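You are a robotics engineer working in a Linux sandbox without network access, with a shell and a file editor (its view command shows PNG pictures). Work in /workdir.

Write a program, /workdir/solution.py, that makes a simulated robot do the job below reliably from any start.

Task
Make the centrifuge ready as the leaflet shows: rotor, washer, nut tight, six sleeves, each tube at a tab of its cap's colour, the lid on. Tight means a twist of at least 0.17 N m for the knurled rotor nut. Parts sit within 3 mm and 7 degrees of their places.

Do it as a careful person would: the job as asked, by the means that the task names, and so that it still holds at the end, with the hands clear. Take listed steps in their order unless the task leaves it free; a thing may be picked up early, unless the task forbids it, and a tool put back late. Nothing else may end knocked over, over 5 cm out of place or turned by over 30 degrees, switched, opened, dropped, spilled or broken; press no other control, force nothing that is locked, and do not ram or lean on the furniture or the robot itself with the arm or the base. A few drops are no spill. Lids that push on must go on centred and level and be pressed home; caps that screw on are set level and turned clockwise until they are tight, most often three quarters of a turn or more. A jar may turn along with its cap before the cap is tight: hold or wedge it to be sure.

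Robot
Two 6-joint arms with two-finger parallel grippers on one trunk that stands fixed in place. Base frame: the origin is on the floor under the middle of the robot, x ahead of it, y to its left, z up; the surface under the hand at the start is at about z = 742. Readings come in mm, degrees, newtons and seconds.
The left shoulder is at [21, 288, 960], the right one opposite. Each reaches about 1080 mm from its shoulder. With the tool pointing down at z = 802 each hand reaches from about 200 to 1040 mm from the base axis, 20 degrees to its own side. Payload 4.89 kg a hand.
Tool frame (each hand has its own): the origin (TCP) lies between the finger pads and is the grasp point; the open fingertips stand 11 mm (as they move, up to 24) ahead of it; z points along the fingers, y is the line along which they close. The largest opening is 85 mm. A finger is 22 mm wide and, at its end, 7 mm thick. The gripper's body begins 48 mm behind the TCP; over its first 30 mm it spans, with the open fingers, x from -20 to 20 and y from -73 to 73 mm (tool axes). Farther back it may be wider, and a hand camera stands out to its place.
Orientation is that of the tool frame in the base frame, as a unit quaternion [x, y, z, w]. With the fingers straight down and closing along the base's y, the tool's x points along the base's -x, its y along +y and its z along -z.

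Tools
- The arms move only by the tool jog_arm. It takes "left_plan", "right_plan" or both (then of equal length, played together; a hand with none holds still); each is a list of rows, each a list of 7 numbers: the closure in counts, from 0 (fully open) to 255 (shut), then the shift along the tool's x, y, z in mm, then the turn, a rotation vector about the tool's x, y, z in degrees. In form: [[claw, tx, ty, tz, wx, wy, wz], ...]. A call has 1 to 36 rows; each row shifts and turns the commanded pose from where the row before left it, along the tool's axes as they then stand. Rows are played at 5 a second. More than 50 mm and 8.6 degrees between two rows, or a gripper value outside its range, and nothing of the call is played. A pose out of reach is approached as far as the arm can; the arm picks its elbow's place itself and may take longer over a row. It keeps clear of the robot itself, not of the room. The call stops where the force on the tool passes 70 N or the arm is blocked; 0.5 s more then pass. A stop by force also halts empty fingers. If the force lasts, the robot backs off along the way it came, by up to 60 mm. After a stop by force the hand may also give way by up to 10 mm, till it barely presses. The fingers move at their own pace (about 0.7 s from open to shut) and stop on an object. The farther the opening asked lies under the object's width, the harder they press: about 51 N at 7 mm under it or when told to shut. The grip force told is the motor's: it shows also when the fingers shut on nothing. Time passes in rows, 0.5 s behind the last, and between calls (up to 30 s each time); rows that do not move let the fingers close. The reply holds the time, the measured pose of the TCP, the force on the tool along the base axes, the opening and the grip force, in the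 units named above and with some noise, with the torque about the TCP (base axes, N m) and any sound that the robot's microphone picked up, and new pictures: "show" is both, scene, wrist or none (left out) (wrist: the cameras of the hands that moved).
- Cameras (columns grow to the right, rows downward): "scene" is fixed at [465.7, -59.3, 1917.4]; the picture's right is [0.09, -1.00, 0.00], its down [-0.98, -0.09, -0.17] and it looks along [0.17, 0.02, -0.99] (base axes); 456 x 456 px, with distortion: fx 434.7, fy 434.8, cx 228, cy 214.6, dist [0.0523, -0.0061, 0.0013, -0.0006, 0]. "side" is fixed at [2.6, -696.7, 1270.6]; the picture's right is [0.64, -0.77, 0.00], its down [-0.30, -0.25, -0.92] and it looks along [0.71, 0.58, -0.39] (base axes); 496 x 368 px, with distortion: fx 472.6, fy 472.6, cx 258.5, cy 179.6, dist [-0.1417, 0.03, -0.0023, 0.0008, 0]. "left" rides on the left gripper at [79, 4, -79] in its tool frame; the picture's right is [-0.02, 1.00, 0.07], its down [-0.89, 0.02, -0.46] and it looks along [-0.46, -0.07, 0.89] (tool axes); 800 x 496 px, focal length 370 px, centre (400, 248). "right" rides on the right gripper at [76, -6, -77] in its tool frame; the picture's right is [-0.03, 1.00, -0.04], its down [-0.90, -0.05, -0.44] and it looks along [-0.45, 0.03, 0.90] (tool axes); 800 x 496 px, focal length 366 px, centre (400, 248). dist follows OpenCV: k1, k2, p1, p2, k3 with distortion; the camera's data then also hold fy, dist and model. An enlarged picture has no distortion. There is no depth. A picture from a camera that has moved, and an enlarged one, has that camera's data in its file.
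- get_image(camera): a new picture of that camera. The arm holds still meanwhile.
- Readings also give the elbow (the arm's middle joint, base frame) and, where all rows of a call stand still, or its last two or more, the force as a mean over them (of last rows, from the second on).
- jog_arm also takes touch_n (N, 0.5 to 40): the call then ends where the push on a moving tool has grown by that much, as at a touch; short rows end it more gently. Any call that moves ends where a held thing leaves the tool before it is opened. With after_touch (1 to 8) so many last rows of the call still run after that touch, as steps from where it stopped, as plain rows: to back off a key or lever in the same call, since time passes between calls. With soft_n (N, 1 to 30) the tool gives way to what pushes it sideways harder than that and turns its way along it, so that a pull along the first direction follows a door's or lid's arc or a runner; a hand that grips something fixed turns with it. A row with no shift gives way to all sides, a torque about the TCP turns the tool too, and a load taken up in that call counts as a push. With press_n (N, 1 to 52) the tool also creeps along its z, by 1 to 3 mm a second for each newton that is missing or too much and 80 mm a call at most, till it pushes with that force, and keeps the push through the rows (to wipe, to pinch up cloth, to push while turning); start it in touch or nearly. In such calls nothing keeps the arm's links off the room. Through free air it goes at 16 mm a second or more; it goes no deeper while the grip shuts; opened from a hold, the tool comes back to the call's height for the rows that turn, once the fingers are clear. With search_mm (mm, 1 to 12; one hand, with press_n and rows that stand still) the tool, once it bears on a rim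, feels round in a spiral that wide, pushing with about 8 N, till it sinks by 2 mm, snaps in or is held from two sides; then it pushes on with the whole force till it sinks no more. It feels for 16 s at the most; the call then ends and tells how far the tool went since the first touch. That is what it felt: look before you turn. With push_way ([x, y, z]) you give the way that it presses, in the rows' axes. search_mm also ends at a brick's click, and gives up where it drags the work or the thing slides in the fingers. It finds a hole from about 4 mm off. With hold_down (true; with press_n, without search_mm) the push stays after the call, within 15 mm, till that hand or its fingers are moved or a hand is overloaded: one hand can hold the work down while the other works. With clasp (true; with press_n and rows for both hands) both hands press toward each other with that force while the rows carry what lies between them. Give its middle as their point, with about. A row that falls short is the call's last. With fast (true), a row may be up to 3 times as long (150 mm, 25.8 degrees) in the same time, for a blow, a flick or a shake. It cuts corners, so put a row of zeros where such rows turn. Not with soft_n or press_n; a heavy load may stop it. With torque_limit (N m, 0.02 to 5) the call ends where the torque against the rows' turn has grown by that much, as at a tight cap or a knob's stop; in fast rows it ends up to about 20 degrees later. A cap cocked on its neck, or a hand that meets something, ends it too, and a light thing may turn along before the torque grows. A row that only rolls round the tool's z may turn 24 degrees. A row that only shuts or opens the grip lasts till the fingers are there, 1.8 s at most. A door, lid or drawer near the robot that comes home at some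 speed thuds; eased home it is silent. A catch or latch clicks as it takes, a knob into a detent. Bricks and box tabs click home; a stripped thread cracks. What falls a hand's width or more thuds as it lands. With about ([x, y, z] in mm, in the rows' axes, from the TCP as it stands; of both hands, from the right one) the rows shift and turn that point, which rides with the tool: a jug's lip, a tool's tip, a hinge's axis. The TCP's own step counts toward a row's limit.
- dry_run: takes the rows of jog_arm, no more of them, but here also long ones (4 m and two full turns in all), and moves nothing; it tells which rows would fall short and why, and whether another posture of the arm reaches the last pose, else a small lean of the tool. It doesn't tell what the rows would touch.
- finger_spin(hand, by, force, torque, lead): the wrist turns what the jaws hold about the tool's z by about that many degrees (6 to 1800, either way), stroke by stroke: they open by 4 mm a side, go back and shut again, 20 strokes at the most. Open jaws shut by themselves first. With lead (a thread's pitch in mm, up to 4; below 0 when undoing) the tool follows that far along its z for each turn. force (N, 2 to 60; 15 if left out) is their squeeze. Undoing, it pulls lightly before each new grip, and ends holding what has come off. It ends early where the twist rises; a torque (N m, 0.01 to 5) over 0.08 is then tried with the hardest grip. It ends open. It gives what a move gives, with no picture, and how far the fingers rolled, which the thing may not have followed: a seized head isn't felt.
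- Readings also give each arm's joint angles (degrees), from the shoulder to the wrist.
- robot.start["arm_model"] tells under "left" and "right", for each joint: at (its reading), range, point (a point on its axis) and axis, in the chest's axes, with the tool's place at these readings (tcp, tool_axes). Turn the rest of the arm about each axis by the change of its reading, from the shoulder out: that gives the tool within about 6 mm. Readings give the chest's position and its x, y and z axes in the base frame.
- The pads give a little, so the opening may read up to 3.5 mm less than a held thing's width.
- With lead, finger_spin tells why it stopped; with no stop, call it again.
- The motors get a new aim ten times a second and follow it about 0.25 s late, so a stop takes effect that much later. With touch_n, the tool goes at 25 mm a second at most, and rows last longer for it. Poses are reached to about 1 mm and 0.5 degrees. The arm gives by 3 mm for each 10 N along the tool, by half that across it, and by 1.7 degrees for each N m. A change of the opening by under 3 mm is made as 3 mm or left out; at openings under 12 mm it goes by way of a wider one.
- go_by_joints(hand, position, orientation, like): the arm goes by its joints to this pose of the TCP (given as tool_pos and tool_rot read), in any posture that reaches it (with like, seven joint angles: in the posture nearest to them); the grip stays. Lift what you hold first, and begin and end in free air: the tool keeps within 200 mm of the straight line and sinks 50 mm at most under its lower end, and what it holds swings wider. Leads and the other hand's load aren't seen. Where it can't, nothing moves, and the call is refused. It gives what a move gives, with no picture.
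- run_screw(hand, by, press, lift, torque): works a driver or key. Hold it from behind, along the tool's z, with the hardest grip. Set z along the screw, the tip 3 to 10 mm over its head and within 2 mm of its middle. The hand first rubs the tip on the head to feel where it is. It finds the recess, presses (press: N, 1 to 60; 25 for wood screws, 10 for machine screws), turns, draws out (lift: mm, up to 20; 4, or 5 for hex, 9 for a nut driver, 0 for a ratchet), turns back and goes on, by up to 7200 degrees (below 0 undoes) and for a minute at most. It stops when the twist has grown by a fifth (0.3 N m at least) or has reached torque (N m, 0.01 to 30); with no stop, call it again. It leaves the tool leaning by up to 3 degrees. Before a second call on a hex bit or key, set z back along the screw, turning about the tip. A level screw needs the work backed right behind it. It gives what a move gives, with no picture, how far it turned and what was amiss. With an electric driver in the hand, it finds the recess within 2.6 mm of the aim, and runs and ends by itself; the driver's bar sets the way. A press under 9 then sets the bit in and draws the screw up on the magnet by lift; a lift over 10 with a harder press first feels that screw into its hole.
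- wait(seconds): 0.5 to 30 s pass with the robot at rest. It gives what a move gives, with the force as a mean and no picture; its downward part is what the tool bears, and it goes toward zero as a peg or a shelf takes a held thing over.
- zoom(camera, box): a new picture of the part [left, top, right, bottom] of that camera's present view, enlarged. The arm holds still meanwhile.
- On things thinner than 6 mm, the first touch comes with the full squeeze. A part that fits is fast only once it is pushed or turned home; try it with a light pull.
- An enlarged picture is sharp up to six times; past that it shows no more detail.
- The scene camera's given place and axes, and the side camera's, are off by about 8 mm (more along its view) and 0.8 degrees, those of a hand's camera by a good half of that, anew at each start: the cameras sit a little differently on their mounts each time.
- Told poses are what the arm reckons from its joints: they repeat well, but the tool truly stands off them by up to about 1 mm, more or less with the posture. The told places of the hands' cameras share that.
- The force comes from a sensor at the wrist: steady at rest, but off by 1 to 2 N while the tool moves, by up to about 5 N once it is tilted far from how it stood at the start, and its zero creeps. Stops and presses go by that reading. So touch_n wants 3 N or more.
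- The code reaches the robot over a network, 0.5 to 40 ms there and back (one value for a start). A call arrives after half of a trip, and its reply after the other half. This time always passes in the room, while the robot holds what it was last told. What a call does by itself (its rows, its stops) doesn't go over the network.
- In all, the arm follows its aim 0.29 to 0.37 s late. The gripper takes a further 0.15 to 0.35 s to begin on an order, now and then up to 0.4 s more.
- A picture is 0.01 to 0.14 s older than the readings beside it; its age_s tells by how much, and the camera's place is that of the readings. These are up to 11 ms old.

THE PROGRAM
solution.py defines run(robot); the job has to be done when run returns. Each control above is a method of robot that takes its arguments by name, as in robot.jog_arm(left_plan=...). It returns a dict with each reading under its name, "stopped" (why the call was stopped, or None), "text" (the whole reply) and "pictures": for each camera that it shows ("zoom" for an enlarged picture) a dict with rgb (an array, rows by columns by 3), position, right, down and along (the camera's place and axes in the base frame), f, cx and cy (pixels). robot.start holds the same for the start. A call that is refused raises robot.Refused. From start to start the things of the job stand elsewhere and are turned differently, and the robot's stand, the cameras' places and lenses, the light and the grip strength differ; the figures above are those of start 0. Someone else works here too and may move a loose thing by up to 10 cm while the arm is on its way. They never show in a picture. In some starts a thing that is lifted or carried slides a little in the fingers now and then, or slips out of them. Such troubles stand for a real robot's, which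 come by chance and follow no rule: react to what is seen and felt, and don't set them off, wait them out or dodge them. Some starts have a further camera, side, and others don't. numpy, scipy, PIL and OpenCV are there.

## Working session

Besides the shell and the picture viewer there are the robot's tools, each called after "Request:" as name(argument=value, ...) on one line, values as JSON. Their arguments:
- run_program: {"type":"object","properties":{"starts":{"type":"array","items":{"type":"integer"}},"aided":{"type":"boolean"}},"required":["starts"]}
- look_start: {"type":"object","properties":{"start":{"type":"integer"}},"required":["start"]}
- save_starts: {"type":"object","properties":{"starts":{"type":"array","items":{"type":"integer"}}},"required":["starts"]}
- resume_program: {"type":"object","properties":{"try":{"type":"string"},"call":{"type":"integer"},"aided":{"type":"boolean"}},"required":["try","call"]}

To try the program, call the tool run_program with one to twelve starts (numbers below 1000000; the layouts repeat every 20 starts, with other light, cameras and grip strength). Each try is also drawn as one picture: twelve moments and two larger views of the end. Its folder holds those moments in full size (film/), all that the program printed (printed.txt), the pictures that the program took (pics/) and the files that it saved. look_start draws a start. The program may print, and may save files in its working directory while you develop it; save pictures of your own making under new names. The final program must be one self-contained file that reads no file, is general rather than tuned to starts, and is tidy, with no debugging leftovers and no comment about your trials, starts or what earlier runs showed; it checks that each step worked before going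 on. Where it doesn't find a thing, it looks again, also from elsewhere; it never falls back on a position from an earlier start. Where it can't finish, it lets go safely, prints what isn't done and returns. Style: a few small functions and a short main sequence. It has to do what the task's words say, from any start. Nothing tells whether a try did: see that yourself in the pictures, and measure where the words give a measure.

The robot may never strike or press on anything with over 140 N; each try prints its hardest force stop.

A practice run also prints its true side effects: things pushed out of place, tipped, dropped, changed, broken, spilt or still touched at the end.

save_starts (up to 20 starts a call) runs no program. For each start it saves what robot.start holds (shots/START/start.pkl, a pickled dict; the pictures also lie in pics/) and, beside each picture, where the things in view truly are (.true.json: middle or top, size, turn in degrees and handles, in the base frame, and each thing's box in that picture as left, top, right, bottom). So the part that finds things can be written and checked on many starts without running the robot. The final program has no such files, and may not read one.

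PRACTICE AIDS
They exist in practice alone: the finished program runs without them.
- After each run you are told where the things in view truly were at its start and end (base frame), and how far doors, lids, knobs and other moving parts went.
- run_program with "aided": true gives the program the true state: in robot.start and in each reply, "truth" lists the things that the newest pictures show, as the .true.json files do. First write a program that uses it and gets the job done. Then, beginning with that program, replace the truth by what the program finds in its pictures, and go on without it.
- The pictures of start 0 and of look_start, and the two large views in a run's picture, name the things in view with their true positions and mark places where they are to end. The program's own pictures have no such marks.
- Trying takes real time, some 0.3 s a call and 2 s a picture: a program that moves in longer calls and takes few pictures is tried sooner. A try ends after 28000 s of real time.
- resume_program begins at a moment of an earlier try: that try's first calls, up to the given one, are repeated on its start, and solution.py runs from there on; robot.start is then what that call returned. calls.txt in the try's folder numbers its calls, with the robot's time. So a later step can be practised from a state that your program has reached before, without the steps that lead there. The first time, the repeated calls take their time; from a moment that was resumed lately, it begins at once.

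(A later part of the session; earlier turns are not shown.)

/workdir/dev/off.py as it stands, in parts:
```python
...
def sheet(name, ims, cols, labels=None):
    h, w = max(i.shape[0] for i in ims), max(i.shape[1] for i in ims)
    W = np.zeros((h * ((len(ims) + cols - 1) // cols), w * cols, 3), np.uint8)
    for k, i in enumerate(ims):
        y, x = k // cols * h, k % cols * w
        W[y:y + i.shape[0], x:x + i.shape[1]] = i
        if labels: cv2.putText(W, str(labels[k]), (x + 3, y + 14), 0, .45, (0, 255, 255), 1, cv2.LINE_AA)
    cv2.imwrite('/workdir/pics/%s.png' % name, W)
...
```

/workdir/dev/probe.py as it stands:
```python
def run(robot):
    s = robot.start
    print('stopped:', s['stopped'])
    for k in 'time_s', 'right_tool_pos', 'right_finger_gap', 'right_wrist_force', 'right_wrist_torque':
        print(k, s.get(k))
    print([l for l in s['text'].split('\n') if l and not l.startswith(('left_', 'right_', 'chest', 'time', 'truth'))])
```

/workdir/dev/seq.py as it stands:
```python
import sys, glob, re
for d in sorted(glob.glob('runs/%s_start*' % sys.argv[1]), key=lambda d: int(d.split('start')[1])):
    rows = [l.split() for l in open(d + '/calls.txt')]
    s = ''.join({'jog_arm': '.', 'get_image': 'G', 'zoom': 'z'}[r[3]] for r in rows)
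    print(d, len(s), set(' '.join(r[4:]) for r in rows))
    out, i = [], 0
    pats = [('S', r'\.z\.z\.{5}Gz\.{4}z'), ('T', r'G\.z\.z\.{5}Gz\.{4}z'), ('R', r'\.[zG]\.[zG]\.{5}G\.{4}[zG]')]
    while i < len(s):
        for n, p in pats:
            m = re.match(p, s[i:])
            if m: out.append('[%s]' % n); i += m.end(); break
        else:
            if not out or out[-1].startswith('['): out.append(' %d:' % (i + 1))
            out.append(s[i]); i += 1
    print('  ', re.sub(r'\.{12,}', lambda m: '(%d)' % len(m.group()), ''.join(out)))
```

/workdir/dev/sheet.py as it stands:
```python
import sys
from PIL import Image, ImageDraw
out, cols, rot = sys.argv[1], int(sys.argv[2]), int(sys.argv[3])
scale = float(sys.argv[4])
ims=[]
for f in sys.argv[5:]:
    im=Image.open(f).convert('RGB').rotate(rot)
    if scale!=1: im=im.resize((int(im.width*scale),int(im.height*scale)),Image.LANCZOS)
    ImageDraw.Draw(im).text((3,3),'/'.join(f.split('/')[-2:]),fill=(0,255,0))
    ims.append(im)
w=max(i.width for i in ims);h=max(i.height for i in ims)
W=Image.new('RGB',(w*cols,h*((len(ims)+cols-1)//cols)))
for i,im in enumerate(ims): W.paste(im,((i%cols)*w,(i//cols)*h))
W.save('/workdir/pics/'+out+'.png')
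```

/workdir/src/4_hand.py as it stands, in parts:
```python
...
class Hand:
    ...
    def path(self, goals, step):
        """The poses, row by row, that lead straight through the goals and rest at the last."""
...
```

```bash
cd /workdir; cat > dev/endcheck.py <<'E'
import numpy as np
# start: centrifuge z | rotor x y z yaw | red x2, yellow x2, purple x2 (x y z) | lid x y z
D = """71 822 720 -23 865 -92 722 28 862 717 -73 862 762 -49 862 677 4 862 675 -46 862 763 1 862 719 -23 915
72 811 598 11 855 101 587 61 851 608 -38 852 646 -4 852 550 28 851 635 44 852 560 -21 852 599 11 904
73 810 729 -110 853 -75 716 -62 850 742 -159 850 776 -125 850 680 -98 850 764 -76 850 693 -146 850 730 -112 903
74 816 757 -35 859 83 762 15 856 750 -84 856 798 -65 856 716 -3 856 711 -54 856 802 -15 856 757 -35 909
75 811 533 124 854 -99 540 173 851 525 74 851 494 155 851 571 92 851 579 141 851 486 106 851 533 123 904
76 824 725 -29 867 165 773 -43 864 678 -15 864 690 -64 864 761 7 864 738 -77 864 713 20 864 726 -29 917
79 812 686 37 856 74 700 84 853 671 -11 853 721 0 852 651 72 853 735 48 853 637 25 853 686 36 905
80 818 772 -44 861 -78 782 -93 858 760 4 858 818 -59 858 724 -29 858 808 -11 858 735 -78 858 772 -44 911
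81 824 671 28 867 -106 683 76 864 657 -21 864 636 64 864 706 -8 864 622 16 864 720 39 864 671 27 917
82 823 756 52 866 -66 735 97 863 776 6 863 804 47 863 706 57 863 727 11 863 784 92 863 756 52 916
83 824 796 132 867 99 804 83 864 786 182 864 842 115 864 749 150 864 757 100 864 835 164 864 796 133 917
84 823 775 -58 866 94 778 -110 863 770 -9 863 820 -80 863 728 -36 863 733 -87 863 816 -31 863 775 -58 916
1005 818 663 -1 862 72 648 -49 859 678 45 859 697 -39 859 629 35 859 614 -12 859 711 9 859 664 0 911
20006 815 745 28 858 -67 765 -19 855 725 74 855 794 21 855 695 34 855 715 -12 855 775 69 855 745 28 908
300007 817 730 -18 861 5 679 -22 858 780 -14 858 751 28 858 709 -63 858 759 -59 858 702 23 858 730 -17 910
4008 812 565 -117 855 72 551 -164 852 580 -69 852 530 -80 852 598 -152 852 516 -127 852 614 -105 852 566 -117 905
50009 822 585 29 865 -90 585 78 862 585 -22 862 541 54 862 629 3 862 542 4 862 629 53 862 585 28 915
600010 812 730 116 855 93 727 166 852 732 65 852 773 94 852 686 139 852 688 89 852 772 142 852 730 116 905
7017 822 588 38 865 -78 599 -13 862 578 85 862 541 53 862 636 22 862 552 4 862 626 71 862 588 37 915
80018 812 708 200 856 -107 723 247 853 693 152 853 742 163 853 675 236 853 756 211 853 659 189 853 709 200 905
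900001 824 671 28 867 -105 683 75 864 657 -21 864 635 62 864 706 -8 864 623 15 864 718 40 864 671 27 917
123455 811 533 124 854 -99 540 173 851 525 74 851 493 155 851 572 93 851 580 142 851 486 106 851 533 124 904
777776 824 725 -29 867 164 678 -14 864 772 -43 864 761 6 864 690 -64 864 713 20 864 737 -77 864 725 -29 917
999983 824 796 132 867 99 804 82 864 786 182 864 842 114 864 749 150 864 757 101 864 833 163 864 796 132 917"""
for l in D.split('\n'):
    v = np.array(l.split(), float); c = v[2:4]; T = v[6:24].reshape(6, 3); table = v[1] - 76
    e = []
    for k, t in enumerate(T):
        a = np.radians(v[5] + 60 * (k // 2)); u = 50 * np.array([np.cos(a), np.sin(a)])
        e.append(min(np.linalg.norm(t[:2] - c - s * u) for s in (1, -1)))
    print('%7d rotor z %d  worst tube %.1f mm, z %d..%d  lid %.1f mm, z %d' % (v[0], v[4] - table, max(e), T[:, 2].min() - table, T[:, 2].max() - table, np.linalg.norm(v[24:26] - c), v[26] - table))
E
python dev/endcheck.py; cat runs/028_start*/printed.txt; python dev/seq.py 028 | grep -v "^runs" | sed 's/1:..G.z.z.z.z.z.G.Gz.Gz.Gz.G.G//' ; ls -d runs/028_start* | sed 's/.*start//' | sort -n | tr '\n' ' '
```

```text
     71 rotor z 119  worst tube 1.3 mm, z 116..116  lid 1.0 mm, z 169
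     72 rotor z 120  worst tube 1.7 mm, z 116..117  lid 1.0 mm, z 169
     73 rotor z 119  worst tube 2.4 mm, z 116..116  lid 2.2 mm, z 169
     74 rotor z 119  worst tube 2.2 mm, z 116..116  lid 0.0 mm, z 169
     75 rotor z 119  worst tube 1.1 mm, z 116..116  lid 1.0 mm, z 169
     76 rotor z 119  worst tube 1.7 mm, z 116..116  lid 1.0 mm, z 169
     79 rotor z 120  worst tube 1.2 mm, z 116..117  lid 1.0 mm, z 169
     80 rotor z 119  worst tube 1.8 mm, z 116..116  lid 0.0 mm, z 169
     81 rotor z 119  worst tube 1.8 mm, z 116..116  lid 1.0 mm, z 169
     82 rotor z 119  worst tube 1.7 mm, z 116..116  lid 0.0 mm, z 169
     83 rotor z 119  worst tube 2.3 mm, z 116..116  lid 1.0 mm, z 169
     84 rotor z 119  worst tube 2.2 mm, z 116..116  lid 0.0 mm, z 169
   1005 rotor z 120  worst tube 1.6 mm, z 117..117  lid 1.4 mm, z 169
  20006 rotor z 119  worst tube 1.1 mm, z 116..116  lid 0.0 mm, z 169
 300007 rotor z 120  worst tube 1.2 mm, z 117..117  lid 1.0 mm, z 169
   4008 rotor z 119  worst tube 2.2 mm, z 116..116  lid 1.0 mm, z 169
  50009 rotor z 119  worst tube 1.2 mm, z 116..116  lid 1.0 mm, z 169
 600010 rotor z 119  worst tube 1.7 mm, z 116..116  lid 0.0 mm, z 169
   7017 rotor z 119  worst tube 2.2 mm, z 116..116  lid 1.0 mm, z 169
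  80018 rotor z 120  worst tube 1.2 mm, z 117..117  lid 1.0 mm, z 169
 900001 rotor z 119  worst tube 1.6 mm, z 116..116  lid 1.0 mm, z 169
 123455 rotor z 119  worst tube 1.2 mm, z 116..116  lid 0.0 mm, z 169
 777776 rotor z 119  worst tube 1.6 mm, z 116..116  lid 0.0 mm, z 169
 999983 rotor z 119  worst tube 2.3 mm, z 116..116  lid 0.0 mm, z 169
    [R][S][S] 76:..z.z.z.z.z.G..G(38)z[S][S][S][S][S][S] 227:G.[T][T][T][T] 297:G.[T] 316:G.[T] 335:..G.G.G[R] 357:.
    [R][S][S] 76:..z.z.z.z.z.G..G(38)z[S][S][S][S][S][S][T][T][T][T][T] 312:G.[T] 331:..G.G[R] 351:.
    [R][S][S] 76:..z.z.z.z.z.G..G(48)z[S][S][S][S][S][S][T][T][T][T][T] 322:G.[T] 341:..G.G[R] 361:.
    [R][S][S] 76:..z.z.z.z.z.G..G(38)z[S][S][S][S][S][S][T][T][T] 278:G.[T][T] 314:G.[T] 333:..G.G[R] 353:.
    [R] 44:.z.z.....Gz...Gz....z[S] 81:..z.z.z.z.z.G..G(39)z[S][S][S][S] 201:.[T][S][T][T][T][T][T] 320:G.[T] 339:..G.G[R] 359:.
    [R][S][S] 76:..z.z.z.z.z.G(41)z..[T][S][S][S][S][S] 230:G.[T][T][T][T] 300:G.[T][T] 336:..G.G.G[R] 358:.
    [R][S] 60:.z.z[S] 80:..z.z.z.z.z.G..G(50)z[S][S][S][S][S][S] 243:G.[T][T][T][T] 313:G.[T] 332:G.[T] 351:..G.G[R] 371:.
    [R][S][S] 76:..z.z.z.z.z.G..G(51)z[S][S][S][S][S][S][T][T] 274:G.[T] 293:G.[T][T][T] 346:..G.G[R] 366:.
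    [R][S][S] 76:..z.z.z.z.z.G(40)z..[T][S][S][S][S][S][T][T][T][T][T] 314:G.G.[T] 335:..G.G[R] 355:.
    [R][S][S] 76:..z.z.z.z.z.G..G(45)z[S][S][S][S][S][S][T][T][T][T] 302:G.[T][T] 338:..G.G[R] 358:.
    .z.G.zG[R][S][S] 83:..z.z.z.z.z.G..G(45)z[S][S][S][S][S][S][T][T][T][T] 309:G.[T] 328:G.[T] 347:..G.G[R] 367:.
    [R][S] 60:.z.z......G.z[T] 90:..z.z.z.z.z.G(46)z..[T][S][S][S][S][S][T][T][T][T][T] 334:G.G.[T] 355:..G.G.G.G.......G[R] 387:.
1005 4008 7017 20006 50009 80018 123455 300007 600010 777776 900001 999983 
```

View /workdir/runs/028_start999983/film.png

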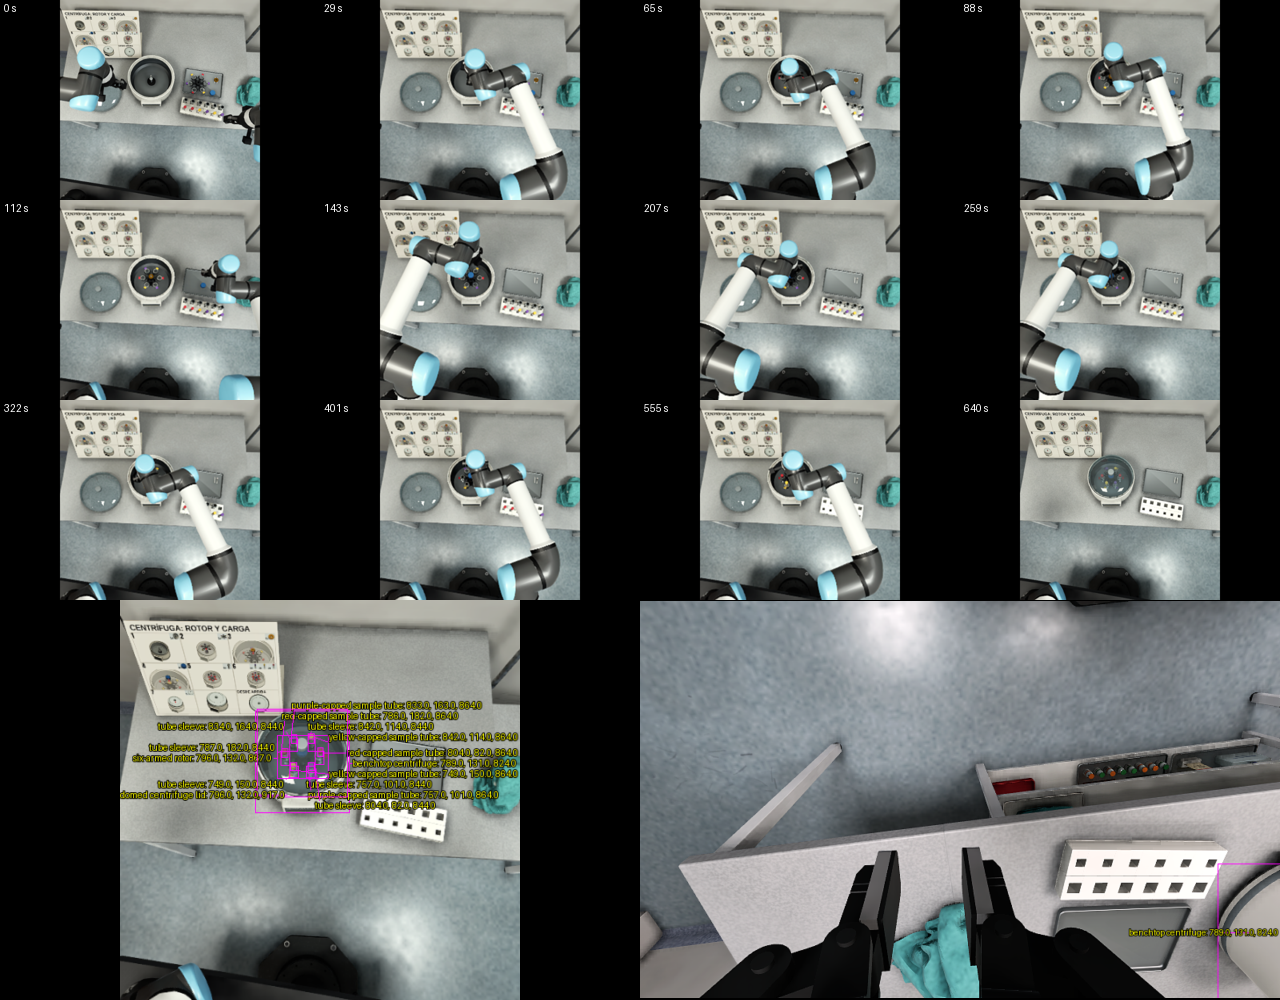

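```bash
cd /workdir && d=runs/028_start999983; sed -n 59,84p $d/calls.txt | awk '{printf "%s:%s%s ", $1, $2, substr($4,1,1)}'; echo; sed -n 355,387p $d/calls.txt | awk '{printf "%s:%s%s ", $1, $2, substr($4,1,1)}'; echo; python - <<'E'
import glob, os
d='/workdir/runs/028_start999983'
calls=[int(l.split()[0]) for l in open(d+'/calls.txt') if 'jog' not in l]
pics=[p for p in sorted(glob.glob(d+'/pics/*.png')) if not os.path.basename(p).startswith('000')]
m=dict(zip(calls,pics)); print(len(calls),len(pics))
os.system('python /workdir/dev/sheet.py c6b 3 0 0.55 '+' '.join(m[c] for c in (61,63,72,73,75,77,363,373,375)))
E
```

```text
59:88.5z 60:92.7j 61:92.7z 62:94.4j 63:94.4z 64:96.5j 65:98.0j 66:99.7j 67:101.2j 68:102.9j 69:105.9j 70:105.9g 71:109.6j 72:109.7z 73:109.8g 74:112.4j 75:112.4z 76:114.1j 77:114.1z 78:116.3j 79:117.8j 80:120.0j 81:121.5j 82:124.9j 83:124.9g 84:125.0z 
355:587.5j 356:591.9j 357:591.9g 358:594.7j 359:594.8g 360:597.7j 361:597.7g 362:599.0j 363:599.1g 364:600.6j 365:603.7j 366:605.7j 367:607.5j 368:609.0j 369:610.8j 370:613.5j 371:613.5g 372:616.4j 373:616.5g 374:617.8j 375:617.8g 376:619.4j 377:621.5j 378:623.5j 379:625.6j 380:628.8j 381:628.8g 382:631.3j 383:633.0j 384:634.7j 385:636.3j 386:636.3g 387:639.9j 
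119 119
```

View /workdir/pics/c6b.png

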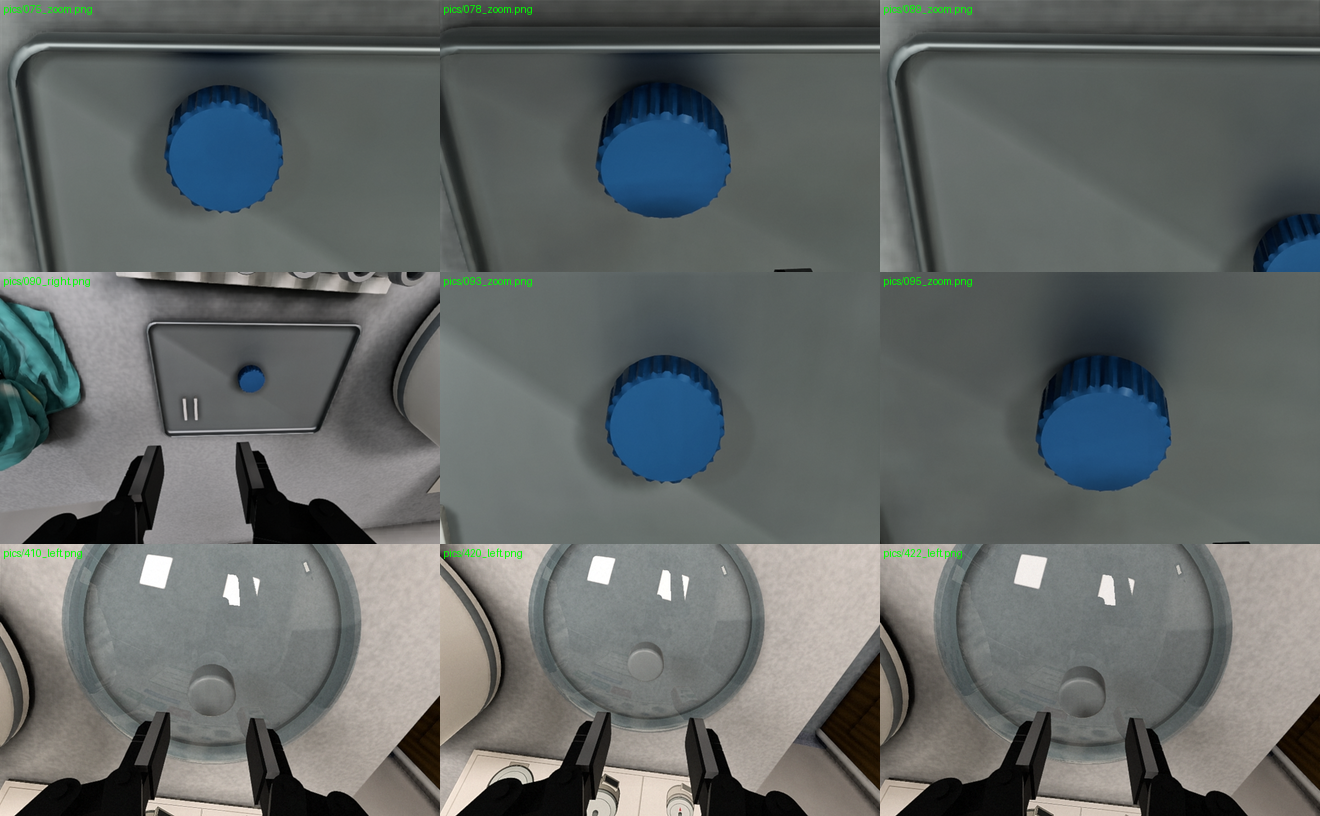

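```bash
cd /workdir && sed -i "s/'right_wrist_torque':/'left_finger_gap', 'left_tool_pos':/" dev/probe.py && cp dev/probe.py solution.py
```

```text
(no output)
```

Request:
resume_program(try="028_start999983", call=66)

```text
start 999983: the program ran to its end; ended at 100 s after 0 calls; force stops 0; side effects: none; picture: runs/029_start999983/film.png
truly, at the start (base frame, mm): benchtop centrifuge middle [789.0, 131.0, 824.0], turned -81.0 degrees; six-armed rotor middle [842.0, -160.0, 767.0], turned 159.0 degrees; rotor washer middle [883.0, -273.0, 762.0], turned 89.0 degrees; tube sleeve middle [709.0, -91.0, 786.0], turned 11.0 degrees; red-capped sample tube middle [657.0, -131.0, 796.0], turned 150.0 degrees; tube sleeve middle [706.0, -134.0, 786.0], turned 4.0 degrees; yellow-capped sample tube middle [655.0, -174.0, 796.0], turned 111.0 degrees; tube sleeve middle [704.0, -177.0, 786.0], turned 11.0 degrees; purple-capped sample tube middle [649.0, -303.0, 796.0], turned 19.0 degrees; tube sleeve middle [702.0, -220.0, 786.0], turned -57.0 degrees; red-capped sample tube middle [660.0, -88.0, 796.0], turned -71.0 degrees; tube sleeve middle [700.0, -263.0, 786.0], turned 74.0 degrees; yellow-capped sample tube middle [651.0, -260.0, 796.0], turned 106.0 degrees; tube sleeve middle [698.0, -306.0, 786.0], turned -106.0 degrees; purple-capped sample tube middle [653.0, -217.0, 796.0], turned -109.0 degrees; domed centrifuge lid middle [691.0, 437.0, 790.0], turned -64.0 degrees
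truly, at the end (base frame, mm): benchtop centrifuge middle [789.0, 131.0, 824.0], turned -81.0 degrees; six-armed rotor middle [796.0, 132.0, 867.0], turned 98.0 degrees; rotor washer middle [796.0, 132.0, 884.0], turned 136.0 degrees; tube sleeve middle [709.0, -91.0, 786.0], turned 11.0 degrees; red-capped sample tube middle [657.0, -131.0, 796.0], turned 150.0 degrees; tube sleeve middle [706.0, -134.0, 786.0], turned 4.0 degrees; yellow-capped sample tube middle [655.0, -174.0, 796.0], turned 111.0 degrees; tube sleeve middle [704.0, -177.0, 786.0], turned 11.0 degrees; purple-capped sample tube middle [649.0, -303.0, 796.0], turned 19.0 degrees; tube sleeve middle [702.0, -220.0, 786.0], turned -57.0 degrees; red-capped sample tube middle [660.0, -88.0, 796.0], turned -71.0 degrees; tube sleeve middle [700.0, -263.0, 786.0], turned 74.0 degrees; yellow-capped sample tube middle [651.0, -260.0, 796.0], turned 106.0 degrees; tube sleeve middle [698.0, -306.0, 786.0], turned -106.0 degrees; purple-capped sample tube middle [653.0, -217.0, 796.0], turned -109.0 degrees; domed centrifuge lid middle [691.0, 437.0, 790.0], turned -64.0 degrees
stopped: None
time_s 99.7
right_tool_pos [790.7, -256.5, 790.0]
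right_finger_gap 0.0
right_wrist_force [-0.1, 0.2, 0.5]
left_finger_gap 85.1
left_tool_pos [429.9, 520.0, 1072.1]
["right joints allow a turn about the tool's z of: [170.0, -170.0]"]
```

Request:
resume_program(try="028_start999983", call=367)

```text
start 999983: the program ran to its end; ended at 608 s after 0 calls; force stops 0; side effects: spin lid is still touched; picture: runs/030_start999983/film.png
truly, at the start (base frame, mm): benchtop centrifuge middle [789.0, 131.0, 824.0], turned -81.0 degrees; six-armed rotor middle [842.0, -160.0, 767.0], turned 159.0 degrees; rotor washer middle [883.0, -273.0, 762.0], turned 89.0 degrees; tube sleeve middle [709.0, -91.0, 786.0], turned 11.0 degrees; red-capped sample tube middle [657.0, -131.0, 796.0], turned 150.0 degrees; tube sleeve middle [706.0, -134.0, 786.0], turned 4.0 degrees; yellow-capped sample tube middle [655.0, -174.0, 796.0], turned 111.0 degrees; tube sleeve middle [704.0, -177.0, 786.0], turned 11.0 degrees; purple-capped sample tube middle [649.0, -303.0, 796.0], turned 19.0 degrees; tube sleeve middle [702.0, -220.0, 786.0], turned -57.0 degrees; red-capped sample tube middle [660.0, -88.0, 796.0], turned -71.0 degrees; tube sleeve middle [700.0, -263.0, 786.0], turned 74.0 degrees; yellow-capped sample tube middle [651.0, -260.0, 796.0], turned 106.0 degrees; tube sleeve middle [698.0, -306.0, 786.0], turned -106.0 degrees; purple-capped sample tube middle [653.0, -217.0, 796.0], turned -109.0 degrees; domed centrifuge lid middle [691.0, 437.0, 790.0], turned -64.0 degrees
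truly, at the end (base frame, mm): benchtop centrifuge middle [789.0, 131.0, 824.0], turned -81.0 degrees; six-armed rotor middle [796.0, 133.0, 867.0], turned 99.0 degrees; rotor washer middle [796.0, 132.0, 884.0], turned 137.0 degrees; tube sleeve middle [842.0, 114.0, 844.0], turned 5.0 degrees; red-capped sample tube middle [804.0, 82.0, 864.0], turned 174.0 degrees; tube sleeve middle [757.0, 101.0, 844.0], turned -17.0 degrees; yellow-capped sample tube middle [843.0, 114.0, 864.0], turned 128.0 degrees; tube sleeve middle [748.0, 150.0, 844.0], turned -11.0 degrees; purple-capped sample tube middle [757.0, 101.0, 864.0], turned 42.0 degrees; tube sleeve middle [834.0, 164.0, 844.0], turned -34.0 degrees; red-capped sample tube middle [786.0, 182.0, 864.0], turned -48.0 degrees; tube sleeve middle [804.0, 82.0, 844.0], turned 173.0 degrees; yellow-capped sample tube middle [748.0, 150.0, 864.0], turned 131.0 degrees; tube sleeve middle [787.0, 182.0, 844.0], turned 8.0 degrees; purple-capped sample tube middle [833.0, 163.0, 864.0], turned -85.0 degrees; domed centrifuge lid middle [691.0, 437.0, 846.0], turned -64.0 degrees
stopped: None
time_s 608.0
right_tool_pos [432.0, -520.4, 1081.4]
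right_finger_gap 25.3
right_wrist_force [-0.2, 1.2, -1.4]
left_finger_gap 33.3
left_tool_pos [690.4, 436.6, 896.3]
["left joints allow a turn about the tool's z of: [170.0, -170.0]"]
```

```bash
cd /workdir && cp keep/final_021.py solution.py && md5sum solution.py runs/028_start999983/solution.py runs/023_start71/solution.py && python -B -c "import solution; print(solution.run)" && tail -20 solution.py
```

```text
89640148ff7378773ea4e63c627ae2bc  solution.py
89640148ff7378773ea4e63c627ae2bc  runs/028_start999983/solution.py
89640148ff7378773ea4e63c627ae2bc  runs/023_start71/solution.py
<function run at 0x7fa0dcf27b00>
    put_in(bench, LID, pose((0, 0, 59)))


def run(robot):
    bench = Bench(robot)
    steps = [('finding the things', get_bearings),
             ('rotor', put_in, ROTOR, ROTOR_SEAT),
             ('washer', put_in, WASHER, pose((0, 0, -13))),
             ('nut', put_in, NUT, pose((0, 0, NUT_LOOSE))),
             ('tightening the nut', tighten),
             *[(f'sleeve {arm + 1}', put_in_sleeve, arm) for arm in range(6)],
             *[(f'tube {arm + 1}', put_in_tube, arm) for arm in range(6)],
             ('lid', put_on_lid)]
    for done, (_, *step) in enumerate(steps):
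        try:
            persist(bench, *step)
        except Trouble as reason:
            print(f'Stopped: {reason}. Not done:', ', '.join(name for name, *_ in steps[done:]))
            break
    bench.park(bench.hand)
```

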